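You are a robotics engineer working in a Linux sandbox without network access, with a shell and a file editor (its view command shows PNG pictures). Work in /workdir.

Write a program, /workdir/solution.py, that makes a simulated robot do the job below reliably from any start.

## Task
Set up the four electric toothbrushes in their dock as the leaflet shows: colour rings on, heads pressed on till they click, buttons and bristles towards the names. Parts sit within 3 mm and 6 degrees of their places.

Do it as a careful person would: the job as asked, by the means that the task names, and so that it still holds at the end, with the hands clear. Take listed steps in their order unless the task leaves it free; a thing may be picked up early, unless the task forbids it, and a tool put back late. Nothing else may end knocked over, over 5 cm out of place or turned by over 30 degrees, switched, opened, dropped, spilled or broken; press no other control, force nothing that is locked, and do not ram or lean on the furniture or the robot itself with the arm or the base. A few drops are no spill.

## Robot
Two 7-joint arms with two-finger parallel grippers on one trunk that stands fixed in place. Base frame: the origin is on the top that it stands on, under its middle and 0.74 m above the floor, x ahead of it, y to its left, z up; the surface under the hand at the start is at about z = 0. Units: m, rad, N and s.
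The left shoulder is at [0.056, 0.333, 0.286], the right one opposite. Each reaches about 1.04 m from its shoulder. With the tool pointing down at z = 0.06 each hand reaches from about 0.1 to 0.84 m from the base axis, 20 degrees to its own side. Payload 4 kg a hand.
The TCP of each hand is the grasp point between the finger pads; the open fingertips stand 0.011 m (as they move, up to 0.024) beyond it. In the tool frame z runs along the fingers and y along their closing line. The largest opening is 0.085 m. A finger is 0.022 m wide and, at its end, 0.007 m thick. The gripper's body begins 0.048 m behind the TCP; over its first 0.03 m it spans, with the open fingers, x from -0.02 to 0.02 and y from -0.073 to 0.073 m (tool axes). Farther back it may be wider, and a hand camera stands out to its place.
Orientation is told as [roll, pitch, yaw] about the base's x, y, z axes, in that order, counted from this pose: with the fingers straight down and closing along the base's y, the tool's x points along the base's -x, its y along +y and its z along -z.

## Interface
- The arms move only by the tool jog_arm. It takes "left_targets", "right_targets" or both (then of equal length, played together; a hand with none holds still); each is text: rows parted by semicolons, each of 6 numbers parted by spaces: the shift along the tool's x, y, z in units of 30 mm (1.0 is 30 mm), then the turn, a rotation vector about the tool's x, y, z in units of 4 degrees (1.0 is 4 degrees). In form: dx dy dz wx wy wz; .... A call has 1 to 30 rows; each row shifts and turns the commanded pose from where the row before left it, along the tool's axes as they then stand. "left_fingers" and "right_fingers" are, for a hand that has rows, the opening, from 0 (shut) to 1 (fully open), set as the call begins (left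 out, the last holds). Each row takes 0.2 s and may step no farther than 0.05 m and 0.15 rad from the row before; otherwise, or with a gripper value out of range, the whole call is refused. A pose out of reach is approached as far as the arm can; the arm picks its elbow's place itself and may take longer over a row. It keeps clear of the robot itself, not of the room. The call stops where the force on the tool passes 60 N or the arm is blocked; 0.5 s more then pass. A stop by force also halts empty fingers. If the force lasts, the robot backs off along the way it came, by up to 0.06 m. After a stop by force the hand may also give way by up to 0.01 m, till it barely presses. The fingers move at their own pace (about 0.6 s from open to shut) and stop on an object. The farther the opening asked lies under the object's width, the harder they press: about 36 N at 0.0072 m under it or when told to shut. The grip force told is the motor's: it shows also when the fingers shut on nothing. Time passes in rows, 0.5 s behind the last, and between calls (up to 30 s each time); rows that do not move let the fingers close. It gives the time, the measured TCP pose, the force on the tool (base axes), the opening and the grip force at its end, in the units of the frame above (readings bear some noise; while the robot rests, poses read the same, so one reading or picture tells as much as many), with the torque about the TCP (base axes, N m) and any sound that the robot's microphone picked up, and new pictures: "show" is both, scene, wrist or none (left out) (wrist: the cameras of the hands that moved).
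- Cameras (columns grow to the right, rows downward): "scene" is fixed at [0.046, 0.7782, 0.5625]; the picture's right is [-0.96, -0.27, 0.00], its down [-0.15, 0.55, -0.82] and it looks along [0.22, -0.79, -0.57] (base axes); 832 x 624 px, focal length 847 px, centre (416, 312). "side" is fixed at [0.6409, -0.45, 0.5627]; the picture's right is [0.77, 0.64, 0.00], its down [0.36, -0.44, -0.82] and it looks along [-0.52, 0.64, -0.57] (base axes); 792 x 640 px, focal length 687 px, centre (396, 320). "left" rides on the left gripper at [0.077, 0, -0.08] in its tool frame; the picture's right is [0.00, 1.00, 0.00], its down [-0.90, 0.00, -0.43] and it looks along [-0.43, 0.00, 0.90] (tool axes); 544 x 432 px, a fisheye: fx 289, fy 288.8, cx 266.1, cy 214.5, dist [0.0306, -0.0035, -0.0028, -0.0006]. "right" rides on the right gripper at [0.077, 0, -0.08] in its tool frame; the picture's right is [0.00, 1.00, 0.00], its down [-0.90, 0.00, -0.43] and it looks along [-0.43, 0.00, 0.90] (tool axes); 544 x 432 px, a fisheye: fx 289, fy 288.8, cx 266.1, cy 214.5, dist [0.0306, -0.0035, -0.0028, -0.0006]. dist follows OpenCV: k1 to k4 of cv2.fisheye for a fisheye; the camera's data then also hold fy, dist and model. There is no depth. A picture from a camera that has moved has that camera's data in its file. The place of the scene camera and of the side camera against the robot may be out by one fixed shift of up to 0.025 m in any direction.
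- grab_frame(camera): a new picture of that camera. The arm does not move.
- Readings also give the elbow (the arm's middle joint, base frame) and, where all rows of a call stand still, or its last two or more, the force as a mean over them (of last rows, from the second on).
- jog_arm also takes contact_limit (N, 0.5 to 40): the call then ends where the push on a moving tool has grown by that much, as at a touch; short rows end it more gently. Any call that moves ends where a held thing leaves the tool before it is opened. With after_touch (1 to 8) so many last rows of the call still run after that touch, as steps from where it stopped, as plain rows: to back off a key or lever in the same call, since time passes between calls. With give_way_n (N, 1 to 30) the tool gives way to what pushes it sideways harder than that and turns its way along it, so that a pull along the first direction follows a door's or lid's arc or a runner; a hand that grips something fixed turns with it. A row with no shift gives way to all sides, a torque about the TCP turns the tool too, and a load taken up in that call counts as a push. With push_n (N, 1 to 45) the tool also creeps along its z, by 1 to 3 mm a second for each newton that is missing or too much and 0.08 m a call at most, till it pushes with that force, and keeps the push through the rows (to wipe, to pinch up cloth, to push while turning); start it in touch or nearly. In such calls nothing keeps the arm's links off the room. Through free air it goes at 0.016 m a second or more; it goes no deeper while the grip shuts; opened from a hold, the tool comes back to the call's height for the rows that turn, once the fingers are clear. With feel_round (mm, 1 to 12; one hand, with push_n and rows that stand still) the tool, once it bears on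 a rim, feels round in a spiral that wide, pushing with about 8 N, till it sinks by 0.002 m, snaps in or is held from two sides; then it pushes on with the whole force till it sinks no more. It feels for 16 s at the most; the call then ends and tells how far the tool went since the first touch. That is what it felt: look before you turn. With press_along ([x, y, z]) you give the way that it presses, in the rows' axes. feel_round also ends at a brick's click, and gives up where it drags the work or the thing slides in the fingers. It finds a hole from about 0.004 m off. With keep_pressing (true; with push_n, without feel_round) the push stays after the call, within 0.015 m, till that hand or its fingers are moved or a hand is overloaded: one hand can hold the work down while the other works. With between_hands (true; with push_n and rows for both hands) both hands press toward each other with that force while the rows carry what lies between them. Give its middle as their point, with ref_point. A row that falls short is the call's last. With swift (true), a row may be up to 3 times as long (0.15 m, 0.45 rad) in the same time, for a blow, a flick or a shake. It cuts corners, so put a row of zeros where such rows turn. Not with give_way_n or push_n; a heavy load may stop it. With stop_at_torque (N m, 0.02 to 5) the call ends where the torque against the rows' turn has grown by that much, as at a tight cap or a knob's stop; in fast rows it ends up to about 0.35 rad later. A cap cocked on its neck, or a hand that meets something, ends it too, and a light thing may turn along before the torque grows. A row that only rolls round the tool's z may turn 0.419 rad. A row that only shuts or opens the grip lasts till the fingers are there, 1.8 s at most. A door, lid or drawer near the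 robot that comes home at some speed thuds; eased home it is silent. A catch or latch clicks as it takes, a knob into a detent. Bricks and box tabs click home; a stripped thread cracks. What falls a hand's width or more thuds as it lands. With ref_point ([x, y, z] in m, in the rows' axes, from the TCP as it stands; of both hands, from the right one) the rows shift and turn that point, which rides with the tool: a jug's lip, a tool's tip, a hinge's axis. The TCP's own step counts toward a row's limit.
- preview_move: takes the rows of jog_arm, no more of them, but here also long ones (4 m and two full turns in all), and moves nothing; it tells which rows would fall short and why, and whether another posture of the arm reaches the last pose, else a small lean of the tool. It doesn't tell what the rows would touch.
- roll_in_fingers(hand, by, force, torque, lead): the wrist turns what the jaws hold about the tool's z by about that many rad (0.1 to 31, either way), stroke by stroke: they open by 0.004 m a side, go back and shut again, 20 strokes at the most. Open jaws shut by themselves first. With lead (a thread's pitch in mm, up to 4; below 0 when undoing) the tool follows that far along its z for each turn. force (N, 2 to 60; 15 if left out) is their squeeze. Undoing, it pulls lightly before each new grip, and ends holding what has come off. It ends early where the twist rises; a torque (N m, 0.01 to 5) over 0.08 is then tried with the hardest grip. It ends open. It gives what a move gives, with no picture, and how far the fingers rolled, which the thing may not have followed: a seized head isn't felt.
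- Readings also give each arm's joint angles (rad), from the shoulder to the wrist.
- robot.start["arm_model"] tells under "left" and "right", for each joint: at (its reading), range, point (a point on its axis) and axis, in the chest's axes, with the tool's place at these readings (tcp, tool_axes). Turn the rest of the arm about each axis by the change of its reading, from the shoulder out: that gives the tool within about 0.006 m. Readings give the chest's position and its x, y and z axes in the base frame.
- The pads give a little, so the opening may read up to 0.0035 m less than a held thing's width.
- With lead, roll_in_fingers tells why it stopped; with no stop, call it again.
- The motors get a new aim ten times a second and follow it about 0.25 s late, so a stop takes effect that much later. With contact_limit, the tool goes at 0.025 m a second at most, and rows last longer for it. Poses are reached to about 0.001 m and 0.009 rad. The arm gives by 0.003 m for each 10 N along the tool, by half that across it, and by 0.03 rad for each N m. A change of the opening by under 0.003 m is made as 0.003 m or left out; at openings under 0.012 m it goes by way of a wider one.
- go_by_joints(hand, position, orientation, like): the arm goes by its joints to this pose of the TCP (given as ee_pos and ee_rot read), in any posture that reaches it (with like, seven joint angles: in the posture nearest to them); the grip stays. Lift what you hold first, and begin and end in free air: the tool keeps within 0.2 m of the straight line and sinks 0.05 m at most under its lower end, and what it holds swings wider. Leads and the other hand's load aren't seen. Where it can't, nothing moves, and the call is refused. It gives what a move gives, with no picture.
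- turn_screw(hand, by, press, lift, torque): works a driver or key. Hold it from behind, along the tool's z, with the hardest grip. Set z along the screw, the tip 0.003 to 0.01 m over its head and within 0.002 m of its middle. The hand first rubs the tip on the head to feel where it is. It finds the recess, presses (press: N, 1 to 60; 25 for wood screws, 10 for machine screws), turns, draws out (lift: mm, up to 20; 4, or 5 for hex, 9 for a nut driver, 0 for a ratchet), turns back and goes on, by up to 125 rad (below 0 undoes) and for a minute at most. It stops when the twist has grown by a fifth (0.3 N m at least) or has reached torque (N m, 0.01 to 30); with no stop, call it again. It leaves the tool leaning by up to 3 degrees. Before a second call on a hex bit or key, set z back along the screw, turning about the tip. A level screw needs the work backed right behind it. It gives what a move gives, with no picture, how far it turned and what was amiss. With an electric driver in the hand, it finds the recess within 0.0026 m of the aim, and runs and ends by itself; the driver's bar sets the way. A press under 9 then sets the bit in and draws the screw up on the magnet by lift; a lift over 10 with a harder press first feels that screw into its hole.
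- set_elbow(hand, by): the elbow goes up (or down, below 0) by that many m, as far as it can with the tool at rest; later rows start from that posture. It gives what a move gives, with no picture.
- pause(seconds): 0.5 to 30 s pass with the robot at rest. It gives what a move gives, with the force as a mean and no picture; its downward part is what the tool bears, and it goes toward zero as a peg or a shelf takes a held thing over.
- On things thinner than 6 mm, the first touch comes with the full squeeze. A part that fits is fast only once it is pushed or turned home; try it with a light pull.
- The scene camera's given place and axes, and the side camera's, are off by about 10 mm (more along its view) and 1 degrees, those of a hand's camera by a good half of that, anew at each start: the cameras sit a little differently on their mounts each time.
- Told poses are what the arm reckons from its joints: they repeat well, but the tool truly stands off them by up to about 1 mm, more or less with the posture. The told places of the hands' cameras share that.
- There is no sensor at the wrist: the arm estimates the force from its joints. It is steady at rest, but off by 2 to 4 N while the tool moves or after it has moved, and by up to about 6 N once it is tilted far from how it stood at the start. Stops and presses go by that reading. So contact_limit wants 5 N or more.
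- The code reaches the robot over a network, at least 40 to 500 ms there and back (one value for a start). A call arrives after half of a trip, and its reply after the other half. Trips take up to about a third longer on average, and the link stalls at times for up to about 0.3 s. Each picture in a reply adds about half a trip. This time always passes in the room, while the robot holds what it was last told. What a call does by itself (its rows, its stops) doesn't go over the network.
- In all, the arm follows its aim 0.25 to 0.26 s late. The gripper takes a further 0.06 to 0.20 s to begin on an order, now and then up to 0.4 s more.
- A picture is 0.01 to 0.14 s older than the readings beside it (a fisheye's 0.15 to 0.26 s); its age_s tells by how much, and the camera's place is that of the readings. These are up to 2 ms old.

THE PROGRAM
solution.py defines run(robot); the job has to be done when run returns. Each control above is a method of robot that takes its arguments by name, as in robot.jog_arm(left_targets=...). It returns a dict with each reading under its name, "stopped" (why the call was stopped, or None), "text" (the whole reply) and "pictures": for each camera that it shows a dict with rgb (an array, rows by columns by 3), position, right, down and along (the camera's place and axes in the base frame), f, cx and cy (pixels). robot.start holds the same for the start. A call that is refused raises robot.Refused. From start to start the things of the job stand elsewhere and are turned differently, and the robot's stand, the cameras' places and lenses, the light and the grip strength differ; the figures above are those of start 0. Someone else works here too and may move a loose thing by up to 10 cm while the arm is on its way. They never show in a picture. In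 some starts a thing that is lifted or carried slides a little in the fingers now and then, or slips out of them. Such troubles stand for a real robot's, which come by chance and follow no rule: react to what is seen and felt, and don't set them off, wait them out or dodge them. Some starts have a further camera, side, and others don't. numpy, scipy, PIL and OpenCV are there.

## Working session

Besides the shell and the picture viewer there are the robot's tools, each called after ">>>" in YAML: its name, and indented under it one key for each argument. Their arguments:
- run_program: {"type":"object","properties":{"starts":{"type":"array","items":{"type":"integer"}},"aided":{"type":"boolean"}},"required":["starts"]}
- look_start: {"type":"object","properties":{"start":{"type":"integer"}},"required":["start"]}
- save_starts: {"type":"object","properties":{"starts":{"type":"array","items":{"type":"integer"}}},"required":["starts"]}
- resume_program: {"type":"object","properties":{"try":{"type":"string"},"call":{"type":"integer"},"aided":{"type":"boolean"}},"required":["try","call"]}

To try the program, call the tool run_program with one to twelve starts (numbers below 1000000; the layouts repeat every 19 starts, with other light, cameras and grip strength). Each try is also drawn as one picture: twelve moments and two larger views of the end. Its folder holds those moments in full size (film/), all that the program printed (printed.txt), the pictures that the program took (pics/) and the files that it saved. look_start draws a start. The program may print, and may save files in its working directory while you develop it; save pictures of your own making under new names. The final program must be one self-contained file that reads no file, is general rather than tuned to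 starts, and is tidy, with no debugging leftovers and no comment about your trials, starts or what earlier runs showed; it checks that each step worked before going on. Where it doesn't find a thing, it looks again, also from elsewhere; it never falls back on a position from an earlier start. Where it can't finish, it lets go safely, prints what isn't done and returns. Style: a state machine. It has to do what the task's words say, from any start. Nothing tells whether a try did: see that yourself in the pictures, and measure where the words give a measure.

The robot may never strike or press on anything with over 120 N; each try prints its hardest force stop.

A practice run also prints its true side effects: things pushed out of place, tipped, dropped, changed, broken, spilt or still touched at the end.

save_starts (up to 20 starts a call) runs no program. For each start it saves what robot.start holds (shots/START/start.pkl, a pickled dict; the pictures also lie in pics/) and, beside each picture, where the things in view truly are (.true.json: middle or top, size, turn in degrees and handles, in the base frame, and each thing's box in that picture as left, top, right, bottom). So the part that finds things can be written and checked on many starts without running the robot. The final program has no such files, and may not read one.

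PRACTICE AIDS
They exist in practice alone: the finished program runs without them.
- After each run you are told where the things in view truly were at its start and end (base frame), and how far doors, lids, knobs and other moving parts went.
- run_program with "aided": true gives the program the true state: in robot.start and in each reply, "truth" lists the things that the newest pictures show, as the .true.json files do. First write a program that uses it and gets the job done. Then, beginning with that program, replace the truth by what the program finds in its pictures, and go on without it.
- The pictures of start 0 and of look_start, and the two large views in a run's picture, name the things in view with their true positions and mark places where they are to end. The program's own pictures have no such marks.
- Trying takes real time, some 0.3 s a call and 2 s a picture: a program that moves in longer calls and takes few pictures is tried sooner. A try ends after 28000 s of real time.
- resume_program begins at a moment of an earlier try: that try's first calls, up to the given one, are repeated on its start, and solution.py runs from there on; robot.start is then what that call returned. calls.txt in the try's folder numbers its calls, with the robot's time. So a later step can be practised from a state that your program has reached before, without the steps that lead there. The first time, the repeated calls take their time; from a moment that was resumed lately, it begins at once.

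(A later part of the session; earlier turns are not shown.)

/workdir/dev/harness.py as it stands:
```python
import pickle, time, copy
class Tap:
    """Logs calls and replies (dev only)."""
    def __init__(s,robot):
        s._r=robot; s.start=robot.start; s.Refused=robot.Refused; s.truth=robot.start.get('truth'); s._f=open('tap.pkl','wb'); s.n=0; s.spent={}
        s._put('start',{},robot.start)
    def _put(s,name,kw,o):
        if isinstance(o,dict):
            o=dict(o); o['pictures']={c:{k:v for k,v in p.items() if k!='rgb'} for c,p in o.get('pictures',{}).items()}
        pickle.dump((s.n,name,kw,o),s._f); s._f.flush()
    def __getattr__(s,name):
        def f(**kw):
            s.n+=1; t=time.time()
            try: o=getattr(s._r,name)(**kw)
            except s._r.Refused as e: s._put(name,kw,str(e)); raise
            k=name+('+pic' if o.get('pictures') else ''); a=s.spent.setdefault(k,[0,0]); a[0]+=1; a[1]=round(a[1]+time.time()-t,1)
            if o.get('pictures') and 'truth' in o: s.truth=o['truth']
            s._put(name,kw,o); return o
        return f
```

```bash
cd /workdir; ls; wc -l src/*.py; cat dev/cfg.py; cat dev/drive.py; cat solution.py
```

```text
dev
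pics
runs
shots
solution.py
src
src_bak1
start0
tmp
   128 src/a_head.py
   272 src/b_kin.py
   136 src/c_hand.py
   131 src/d_view.py
   231 src/e_fit.py
   110 src/f_find.py
   267 src/g_parts.py
   396 src/h_scene.py
   451 src/i_job.py
  2122 total
import os
SEED=0
def drops(rng):
    return sabotage(rng) if rng.uniform()<0.5 else []
def sabotage(rng):
    return [(int(4*k+rng.integers(4)),str(rng.choice(['CARRY','CARRY','INSERT']))) for k in range(3)]
"""Dev wrapper: logs each state and compares with the truth when aided."""
import time,pickle,os,traceback
import numpy as np, math
import k
from k import *
from harness import Tap
def tname(part):
    return {Handle:BRUSHES[part.slot][0]+' toothbrush handle',Ring:BRUSHES[part.slot][1]+' brush ring',Head:'fresh brush head'}[type(part)]
def tpose(part,truth):
    c=[t for t in truth or [] if t['name']==tname(part)]
    if not c or part.pose is None: return None
    mid=part.pose[0]+part.pose[1][:,2]*{Handle:0.085,Ring:0.004,Head:0.0385}[type(part)]+(part.pose[1]@FRONT*0.002 if type(part) is Head else 0)
    t=min(c,key=lambda t:length(np.array(t['centre'])-mid)); return t,mid
def perr(part,truth):
    r=tpose(part,truth)
    if r is None: return '?'
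    t,mid=r; d=(mid-t['centre'])*1000; a=np.degrees(wrap(yaw_of(part.pose[1])-np.radians(t['yaw'])))
    return f"({d[0]:.0f},{d[1]:.0f},{d[2]:.0f}"+('' if type(part) is Ring else f",{a:.0f}°")+(f",tilt{t['tilt']}/{np.degrees(math.acos(min(1,part.pose[1][2,2]))):.0f}" if t['tilt']>1 else '')+')'
def short(p): return '-' if p is None else type(p).__name__[:2]+str(p.slot)
class Dev(Job):
    def __init__(s,robot):
        s.tap=robot; super().__init__(robot); s.f=open('log.txt','w'); s.t0=time.time(); s.snap=open('snap.pkl','wb'); s.line=[]
        import cfg; s.drops=cfg.drops(np.random.default_rng(int(abs(robot.start['left_ee_pos'][0]+robot.start['right_ee_pos'][1])*1e4)+cfg.SEED))
    def log(s,*a): print(*a,file=s.f,flush=True)
    def see(s,pose=None):
        st=dict(dock=s.scene.dock,holder=s.scene.holder,parts=[dict(p.__dict__,probes=None,views=None) for p in s.scene.parts],held=s.scene.held and s.scene.parts.index(s.scene.held),grip=s.grip,first_grip=s.first_grip,mount={h.side:h.mount for h in s.hands},state=s.state.name,part=s.part and s.scene.parts.index(s.part))
        try: v=super().see(pose)
        finally: pickle.dump((s.tap.n,st),s.snap); s.snap.flush()
        if s.scene.held: s.log(f'   #{s.tap.n} held {perr(s.part,s.tap.truth)} grip {(s.grip[0]*1000).round(1)}')
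        return v
    def step(s,state):
        s.state=state; t=time.time(); c=time.process_time(); n=s.tap.n
        if s.scene.held and state in (State.CARRY,State.INSERT) and (s.scene.parts.index(s.part),state.name) in s.drops:
            s.drops.remove((s.scene.parts.index(s.part),state.name)); s.hand.fingers(s.part.width+0.008); s.hand.fingers(0); s.log(f'#{s.tap.n} SABOTAGE {short(s.part)} before {state.name}')
        try: nx=super().step(state)
        except Trouble as e:
            s.log(f'#{n}-{s.tap.n} {state.name} {short(s.part)} TROUBLE {e}'); print(f'#{s.tap.n}',end=' '); raise
        x=''; T=s.tap.truth
        if state is State.CHOOSE and nx is State.GRASP: x=f'{s.plan.hand.side} cost {s.plan.cost:.1f} pitch {np.degrees(math.acos(min(1,-s.plan.grip[1][2,2]))):.0f} rise {s.plan.rise:.2f} aside {s.plan.aside}'
        if state in (State.SURVEY,State.SEARCH,State.VERIFY): x=' '.join(short(p)+('LOST' if p.lost else perr(p,T)) for p in s.scene.parts)
        if state is State.INSPECT: x=' '.join(f'{short(p)}{perr(p,T)}d{np.degrees(p.yaw_doubt):.1f}' for p in s.scene.parts[:4] if not p.lost)
        if state is State.INSERT: x=f'gap {(compose(s.hand.pose,s.grip)[0][2]-s.plan.end(0)[0][2])*1000:.1f} F {s.hand.force}'
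        if state in (State.PRESS,State.TAMP): x=f'home {s.part.home}'
        if state is State.RELEASE: x=perr(s.part,T)
        s.log(f'#{n}-{s.tap.n} {state.name} {short(s.part)} {x} [{time.time()-t:.0f}s cpu{time.process_time()-c:.1f}]')
        return nx
def drive(robot):
    np.set_printoptions(precision=1,suppress=True,linewidth=200)
    robot=Tap(robot); j=Dev(robot)
    om=j.scene.measure
    def m(part,view,doubt=0.006,stays=False):
        r=om(part,view,doubt,stays)
        if not stays: j.log(f'   #{robot.n} measure {short(part)} {r} {perr(part,robot.truth)} d{np.degrees(part.yaw_doubt):.1f}')
        return r
    j.scene.measure=m
    try: j.run()
    except Exception: j.log(traceback.format_exc()); print(traceback.format_exc()[-600:])
    print(f'{time.time()-j.t0:.0f}s cpu {time.process_time():.0f} calls {robot.n}')
import sys
sys.path.insert(0,'/workdir/dev')
from drive import drive
def run(robot): drive(robot)
```

```bash
cd /workdir; cat src/a_head.py src/b_kin.py
```

```text
"""Sets up four electric toothbrushes in their dock: handles, then colour rings, then heads.

Lengths are in metres, angles in radians, poses are (position, axes) in the base frame.
A part's z runs up its axis from its foot; its front (button, bristles, names) faces its -y.
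"""
import copy
import math
from enum import Enum

import cv2
import numpy as np
from scipy import ndimage
from scipy.spatial.transform import Rotation

# ---------------------------------------------------------------- the product, as on the leaflet

BRUSHES = (("black", "red"), ("white", "purple"), ("pink", "yellow"), ("green", "blue"))

DOCK_HALF = (0.1275, 0.045)
DOCK_TOP, RIM_TOP = 0.020, 0.034
SOCKETS = np.array([[(k - 1.5) * 0.06, 0.008, DOCK_TOP] for k in range(4)])
DOTS = SOCKETS + [-0.014, -0.036, 0.0]
HOLDER_HALF = (0.085, 0.025)
HOLDER_TOP = 0.012
PEGS = np.array([[(k - 1.5) * 0.04, 0.0, HOLDER_TOP] for k in range(4)])
LEAFLET_HALF, LEAFLET_DEPTH, LEAFLET_TOP = 0.21, 0.155, 0.265

SHOULDER, NECK_TOP, SHAFT_TOP = 0.140, 0.148, 0.170
PANEL_FOOT, PANEL_TOP, PANEL_ANGLE = 0.029, 0.101, 0.663
BUTTON, BUTTON_RADIUS = np.array([0.0, -0.0145, 0.088]), 0.0049
RING_HEIGHT, RING_OUTER, RING_INNER = 0.008, 0.0084, 0.0063
HEAD_LENGTH, DISC_AT, DISC_RADIUS = 0.077, 0.070, 0.007
HANDLE_PROFILE = ((0.0, 0.0135), (0.110, 0.0135), (0.126, 0.0125), (SHOULDER, 0.009))
HEAD_PROFILE = ((0.0, 0.007), (0.020, 0.0065), (0.050, 0.0036), (0.063, 0.0036))

# ---------------------------------------------------------------- geometry

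UP = np.array([0.0, 0.0, 1.0])
FRONT = np.array([0.0, -1.0, 0.0])
WORKPLACE = np.array([0.3, 0.0, 0.0])
TOOL_DOWN = np.diag([-1.0, 1.0, -1.0])
RANDOM = np.random.default_rng(0)


def turn(vector):
    """Rotation matrices for rotation vectors."""
    vector = np.asarray(vector, float)
    return Rotation.from_rotvec(vector.reshape(-1, 3)).as_matrix().reshape(vector.shape[:-1] + (3, 3))


def turn_of(matrix):
    """Rotation vectors for rotation matrices."""
    return Rotation.from_matrix(matrix.reshape(-1, 3, 3)).as_rotvec().reshape(matrix.shape[:-1])


def about_y(angle):
    return turn(np.multiply.outer(angle, [0.0, 1.0, 0.0]))


def about_z(angle):
    return turn(np.multiply.outer(angle, UP))


def tool_axes(yaw, pitch):
    """The tool pointing down, its fingers swung ahead by pitch, then turned by yaw."""
    return about_z(yaw) @ about_y(-np.asarray(pitch)) @ TOOL_DOWN


def apply(matrix, vector):
    return (matrix @ np.asarray(vector)[..., None])[..., 0]


def inverse(matrix):
    return np.swapaxes(matrix, -1, -2)


def compose(pose, local):
    """A pose that is given in another pose's frame."""
    return pose[0] + apply(pose[1], local[0]), pose[1] @ local[1]


def undo(pose):
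    return -apply(inverse(pose[1]), pose[0]), inverse(pose[1])


def raised(pose, height):
    return pose[0] + height * UP, pose[1]


def length(vector):
    return np.linalg.norm(vector, axis=-1)


def unit(vector):
    return vector / (length(vector)[..., None] + 1e-12)


def wrap(angle):
    return (angle + math.pi) % (2 * math.pi) - math.pi


def yaw_of(axes):
    return math.atan2(axes[1, 0] - axes[0, 1], axes[0, 0] + axes[1, 1])


def frame_along(way):
    """Axes whose z points that way, and whose x is level."""
    level = unit(np.cross(UP, way) + [1e-7, 0, 0])
    return np.stack([level, np.cross(way, level), way], -1)


def grid(*ranges):
    """Every combination of the values, one per row."""
    return np.stack(np.meshgrid(*ranges, indexing="ij"), -1).reshape(-1, len(ranges))


def circle(count):
    angle = np.arange(count) * 2 * math.pi / count
    return np.stack([np.cos(angle), np.sin(angle), np.zeros(count)], -1)


class Trouble(Exception):
    """A step that did not work out."""


class Refusal(Trouble):
    """A move that the robot would not make."""


# ---------------------------------------------------------------- kinematics and clearance

FINGERTIP, OPEN_TIP = 0.024, np.array([0.0, 0.0, 0.011])
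OPEN = 0.085
JOINT_MARGIN = 0.28
CRUISE, LEAST_RISE = 0.21, 0.095
CAMERA_PLACE = np.array([0.077, 0.0, -0.08])
CAMERA_AXES = about_y(-0.4442) @ about_z(math.pi / 2)


def hand_spheres(opening):
    """The gripper as spheres (x, y, z, radius) in the tool's frame, safety margins included."""
    half = opening / 2
    finger = [(x, half + 0.004, 0.020, 0.0055) for x in (-0.007, 0.007)]
    finger += [(x, half + 0.0075, z, 0.010) for x in (-0.004, 0.004) for z in (0.010, 0.0, -0.010)]
    finger += [(x, half + y, -0.023, 0.013) for x in (-0.006, 0.006) for y in (0.010, 0.027)]
    finger += [(0.0, half + 0.029 + (0.033 - half) * s, -0.030 - 0.038 * s, 0.014) for s in (0.2, 0.6, 1.0)]
    finger += [(x, half / 2 + 0.010, -0.040, 0.014) for x in (-0.010, 0.010)]
    finger += [(0.0, 0.042, -0.080, 0.020), (0.0, 0.018, -0.067, 0.026), (0.066, 0.022, -0.148, 0.034)]
    body = [(0.0, 0.0, -z, 0.050) for z in (0.115, 0.15, 0.19, 0.23, 0.27)]
    body += [(-0.040, 0.0, -0.098, 0.034), (0.083, 0.0, -0.093, 0.029)]
    return np.array(finger + [(x, -y, z, r) for x, y, z, r in finger] + body)


def hand_boxes(opening):
    """What the hand's camera sees of the gripper, as boxes (middle, half size) in the tool's frame."""
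    half = opening / 2
    tip = FINGERTIP - 0.057 + math.sqrt(0.057 ** 2 - (half - 0.005) ** 2)
    finger = [((0, half + 0.004, tip - 0.019), (0.0118, 0.0045, 0.0198)),
              ((0, half + 0.012, tip - 0.032), (0.0118, 0.005, 0.016)),
              ((0, half + 0.021, tip - 0.064), (0.019, 0.017, 0.027)),
              ((0, 0.035, -0.097), (0.021, 0.036, 0.04))]
    return [(np.array(middle) * (1, side, 1), size) for middle, size in finger for side in (1, -1)]


def from_segment(points, start, end):
    along = end - start
    share = np.clip(((points - start) * along).sum(-1) / (along * along).sum(-1), 0, 1)
    return length(points - start - share[..., None] * along)


class Space:
    """Solid things: what an arm has to keep clear of, and what a camera cannot see through."""

    def __init__(self, *others):
        self.capsules = [capsule for other in others for capsule in other.capsules]
        self.boxes = [box for other in others for box in other.boxes]
        self.fields = [field for other in others for field in other.fields]

    def add_capsule(self, start, end, radius):
        self.capsules.append([*start, *end, radius])

    def add_box(self, middle, axes, half):
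        self.boxes.append((np.asarray(middle), axes, np.asarray(half)))

    def distance(self, points):
        flat = points.reshape(-1, 3)
        parts = [self._distance(flat[i:i + 8000]) for i in range(0, len(flat), 8000)]
        return np.concatenate(parts + [[]]).reshape(points.shape[:-1])

    def _distance(self, points):
        table = np.array(self.capsules)
        start, along, radius = table[:, :3], table[:, 3:6] - table[:, :3], table[:, 6]
        way = unit(along)
        ahead = points @ way.T - (start * way).sum(1)
        share = np.clip(ahead, 0, length(along))
        square = (points ** 2).sum(1)[:, None] - 2 * points @ start.T + (start ** 2).sum(1)
        nearest = (np.sqrt(np.abs(square - share * (2 * ahead - share))) - radius).min(1)
        for middle, axes, half in self.boxes:
            beyond = np.abs((points - middle) @ axes) - half
            nearest = np.minimum(nearest, length(np.maximum(beyond, 0)) + np.minimum(beyond.max(1), 0))
        for field in self.fields:
            nearest = np.minimum(nearest, field(points))
        return nearest

    def depth(self, eye, rays):
        """How far the eye sees along each ray."""
        depth = np.full(len(rays), np.inf)
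        for *ends, radius in self.capsules:
            start, end = np.reshape(ends, (2, 3))
            way = unit(end - start)
            slant = rays @ way
            share = ((eye - start) @ way - slant * (rays @ (eye - start))) / (1.000001 - slant ** 2)
            nearest = start + np.clip(share, 0, length(end - start))[:, None] * way - eye
            ahead = (nearest * rays).sum(1)
            inside = radius ** 2 + ahead ** 2 - (nearest ** 2).sum(1)
            depth = np.where((inside > 0) & (ahead > 0), np.minimum(depth, ahead - np.sqrt(np.abs(inside))), depth)
        for middle, axes, half in self.boxes:
            shares = (np.array([-half, half])[:, None] - (eye - middle) @ axes) / (rays @ axes + 1e-12)
            enters, leaves = shares.min(0).max(1), shares.max(0).min(1)
            depth = np.where((enters < leaves) & (leaves > 0), np.minimum(depth, enters), depth)
        return depth

    def hides(self, eye, points):
        return self.depth(eye, unit(points - eye)) < length(points - eye)

    def hand_room(self, position, axes, spheres):
        """Least clearance of the hand at each pose; the fingertips may come down to the table."""
        centres = position[..., None, :] + spheres[:, :3] @ inverse(axes)
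        over_table = np.where(spheres[:, 2] > -0.015, 1.0, centres[..., 2])
        return (np.minimum(self.distance(centres), over_table) - spheres[:, 3]).min(-1)


class Chain:
    """The seven joints of one arm; every method takes many postures at once."""

    def __init__(self, start, side):
        model = start["arm_model"][side]
        origin, chest = np.array(start["chest position"]), np.array(start["chest axes"]).T
        self.rest = np.array(model["at"])
        self.low, self.high = np.array(model["range"]).T
        self.points = np.array(model["point"]) @ chest.T + origin
        self.axes = unit(np.array(model["axis"]) @ chest.T)
        self.tcp = chest @ model["tcp"] + origin
        self.tool = turn(turn_of(chest @ np.array(model["tool_axes"]).T))
        self.cross = np.array([np.cross(np.eye(3), axis) for axis in self.axes])
        tip, self.straight_tool, points, axes = self.forward(np.zeros(7))
        self.signs = np.sign(axes[np.arange(7), [2, 1, 2, 1, 2, 1, 2]])
        self.foot = np.append(points[0, :2], 0.0)
        self.shoulder = self.foot + UP * points[1, 2]
        self.upper, self.fore, self.hand = np.diff([*points[[1, 3, 5], 2], tip[2]])

    def forward(self, joints):
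        """The tool's position and axes, and the joints' points and axes."""
        change = np.asarray(joints) - self.rest
        rotation = np.broadcast_to(np.eye(3), change.shape[:-1] + (3, 3))
        shift = np.zeros(change.shape[:-1] + (3,))
        points, axes = [], []
        for i, cross in enumerate(self.cross):
            points.append(rotation @ self.points[i] + shift)
            axes.append(rotation @ self.axes[i])
            angle = change[..., i, None, None]
            rotation = rotation @ (np.eye(3) + np.sin(angle) * cross + (1 - np.cos(angle)) * (cross @ cross))
            shift = points[-1] - rotation @ self.points[i]
        return rotation @ self.tcp + shift, rotation @ self.tool, np.stack(points, -2), np.stack(axes, -2)

    def follow(self, joints, position, axes, rounds=2):
        """The postures reached on going to nearby poses with the least joint motion, and the miss."""
        for _ in range(rounds):
            tip, tool, points, pins = self.forward(joints)
            twist = np.cross(inverse(tool), inverse(axes)).sum(-2) / 2
            miss = np.concatenate([position - tip, twist], -1)
            columns = np.concatenate([np.cross(pins, tip[..., None, :] - points), pins], -1)
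            pull = np.linalg.solve(inverse(columns) @ columns + 1e-5 * np.eye(6), miss[..., None])
            joints = joints + np.clip((columns @ pull)[..., 0], -0.5, 0.5)
        return joints, length(miss)

    def slack(self, joints):
        """Distance from the ends of the joints' ranges, past the margin."""
        return np.minimum(joints - self.low, self.high - joints).min(-1) - JOINT_MARGIN

    def postures(self, position, axes):
        """Elbow-up postures for poses, and for each the number of its pose."""
        swivels = np.radians([-75, -50, -25, 0, 25, 50, 75])
        index, swivel, flip_shoulder, flip_wrist = grid(np.arange(len(position)), swivels, [1, -1], [1, -1]).T
        index = index.astype(int)
        reach = position[index] - self.hand * axes[index, :, 2] - self.shoulder
        span, way = length(reach), unit(reach)
        cosine = np.clip((span ** 2 + self.upper ** 2 - self.fore ** 2) / (2 * span * self.upper), -1, 1)
        aside = unit(np.cross(UP, way))
        bulge = np.cos(swivel)[:, None] * np.cross(way, aside) + np.sin(swivel)[:, None] * aside
        upper = cosine[:, None] * way + np.sqrt(1 - cosine ** 2)[:, None] * bulge
        hinge = np.cross(bulge, way)
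        bend = np.arccos(np.clip((unit(reach - self.upper * upper) * upper).sum(-1), -1, 1))
        frame = np.stack([np.cross(hinge, upper), hinge, upper], -1)
        wrist = inverse(frame @ about_y(bend)) @ axes[index] @ self.straight_tool.T
        joints = np.column_stack([self._angles(frame, flip_shoulder), bend, self._angles(wrist, flip_wrist)])
        joints *= self.signs
        keep = self.slack(joints) > -0.03
        joints, miss = self.follow(joints[keep], position[index[keep]], axes[index[keep]], 3)
        good = (miss < 1e-3) & (self.slack(joints) > 0)
        return joints[good], index[keep][good]

    @staticmethod
    def _angles(matrix, flip):
        """The turns about z, y and z that make up the matrices."""
        return np.column_stack([np.arctan2(flip * matrix[:, 1, 2], flip * matrix[:, 0, 2]),
                                flip * np.arccos(np.clip(matrix[:, 2, 2], -1, 1)),
                                np.arctan2(flip * matrix[:, 2, 1], -flip * matrix[:, 2, 0])])

    def links(self, joints):
        """The arm in one posture as capsules (start, end, radius)."""
        tip, tool, points, pins = self.forward(joints)
        return [(self.foot, self.shoulder, 0.048),
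                (self.shoulder - 0.012 * pins[1], self.shoulder + 0.012 * pins[1], 0.048),
                (points[1], points[3], 0.047), (points[3], points[5], 0.055),
                (points[5], tip - 0.1 * tool[:, 2], 0.05),
                (tip - 0.14 * tool[:, 2] + 0.02 * tool[:, 0], tip - 0.05 * tool[:, 2], 0.085)]

    def arm_room(self, joints, space):
        """Least clearance of the links from the space, and of the hand from its own arm."""
        tip, tool, points, _ = self.forward(joints)
        shoulder, elbow, wrist = (points[..., i, None, :] for i in (1, 3, 5))
        centres = np.concatenate([shoulder + (elbow - shoulder) * np.linspace(0.3, 1, 5)[:, None],
                                  elbow + (wrist - elbow) * np.linspace(0.25, 1, 4)[:, None]], -2)
        radii = np.array([0.075, 0.075, 0.075, 0.075, 0.09, 0.07, 0.065, 0.065, 0.08])
        outside = (np.minimum(space.distance(centres), centres[..., 2] - 0.02) - radii).min(-1)
        hand = np.array([[0, 0, 0.0], [0, 0, -0.06], [0.05, 0, -0.12], [0, 0, -0.14], [0, 0, -0.22]])
        hand = tip[..., None, :] + hand @ inverse(tool)
        own = np.minimum(from_segment(hand, self.foot, self.shoulder), from_segment(hand, shoulder, elbow))
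        return np.minimum(outside, (own - [0.095, 0.135, 0.12, 0.115, 0.115]).min(-1))

    def room(self, joints, space, spheres):
        tip, tool, _, _ = self.forward(joints)
        return np.minimum(self.arm_room(joints, space), space.hand_room(tip, tool, spheres))

    def stations(self, position, axes, rise, space, spheres):
        """For each pose, the cost of working there and the best posture at the top of the way down to it.

        The hand comes straight down by rise. Poses that cannot be served cost infinitely much.
        """
        rise = np.broadcast_to(rise, len(position))
        costs, tops = np.full(len(position), np.inf), np.zeros((len(position), 7))
        shares = np.linspace(0, 1, int(rise.max() / 0.012) + 1)
        room = space.hand_room(position, axes, spheres)
        open_ = np.flatnonzero(room > 0)
        column = position[open_] + (shares[:, None] * rise[open_])[..., None] * UP
        room[open_] = space.hand_room(column, axes[open_], spheres).min(0)
        open_ = np.flatnonzero(room > 0)
        if not len(open_):
            return costs, tops
        joints, index = self.postures(position[open_], axes[open_])
        index = open_[index]
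        slack, arm = np.full(len(index), np.inf), np.full(len(index), np.inf)
        for share in np.linspace(0, 1, math.ceil(rise.max() / 0.06) + 1):
            joints, miss = self.follow(joints, position[index] + np.outer(share * rise[index], UP), axes[index])
            slack = np.minimum(slack, self.slack(joints))
            arm = np.minimum(arm, self.arm_room(joints, space))
            keep = (slack > 0) & (arm > 0) & (miss < 0.02)
            joints, index, slack, arm = joints[keep], index[keep], slack[keep], arm[keep]
        elbow = self.forward(joints)[2][:, 3, 2]
        cost = (2.5 * np.exp(-room[index] / 0.006) + 1.5 * np.exp(-arm / 0.025) + np.exp(-slack / 0.15)
                + 2.0 * np.maximum(0.6 - elbow, 0) + 0.25 * (np.abs(joints[:, 2]) + np.abs(joints[:, 4])))
        for i in np.argsort(-cost):
            costs[index[i]], tops[index[i]] = cost[i], joints[i]
        return costs, tops

    def route(self, start, goal, space, spheres):
        """Postures from start to goal that are joined by clear straight lines in joint space."""
        need = min(0.008, self.room(np.array([start, goal]), space, spheres).min() - 0.003)

        def clear(a, b):
            line = np.linspace(a, b, int(np.abs(b - a).max() / 0.05) + 2)
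            return all(self.room(part, space, spheres).min() > need for part in (line[::5], line))

        if clear(start, goal):
            return [start, goal]
        vias = start + RANDOM.uniform(-0.2, 1.2, (3000, 1)).clip(0, 1) * (goal - start)
        vias += RANDOM.normal(size=vias.shape) * RANDOM.uniform(0.05, 0.8, (len(vias), 1))
        vias = np.concatenate([vias] + [self._raised(end) for end in (start, goal)])
        vias = vias[self.slack(vias) > -0.15]
        vias = vias[self.room(vias, space, spheres) > 0.015]
        trees = [[start]], [[goal]]
        for via in vias[np.argsort(length(vias - start) + length(vias - goal))][:900]:
            ways = []
            for tree in trees:
                stems = tree[:1] + sorted(tree[1:], key=lambda stem: length(stem[-1] - via))[:2]
                ways.append(next((stem + [via] for stem in stems if clear(stem[-1], via)), None))
                tree += ways[-1:] * bool(ways[-1])
            if all(ways):
                return ways[0] + ways[1][-2::-1]
        raise Trouble("no clear way for the arm")

    def _raised(self, joints):
        """Postures with the tool straight above where it is in the given one."""
        tip, tool, _, _ = self.forward(joints)
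        found = [joints]
        for height in (0.04, 0.08, 0.12, 0.16):
            found.append(self.follow(found[-1], tip + height * UP, tool)[0])
        return np.array(found[1:])
```

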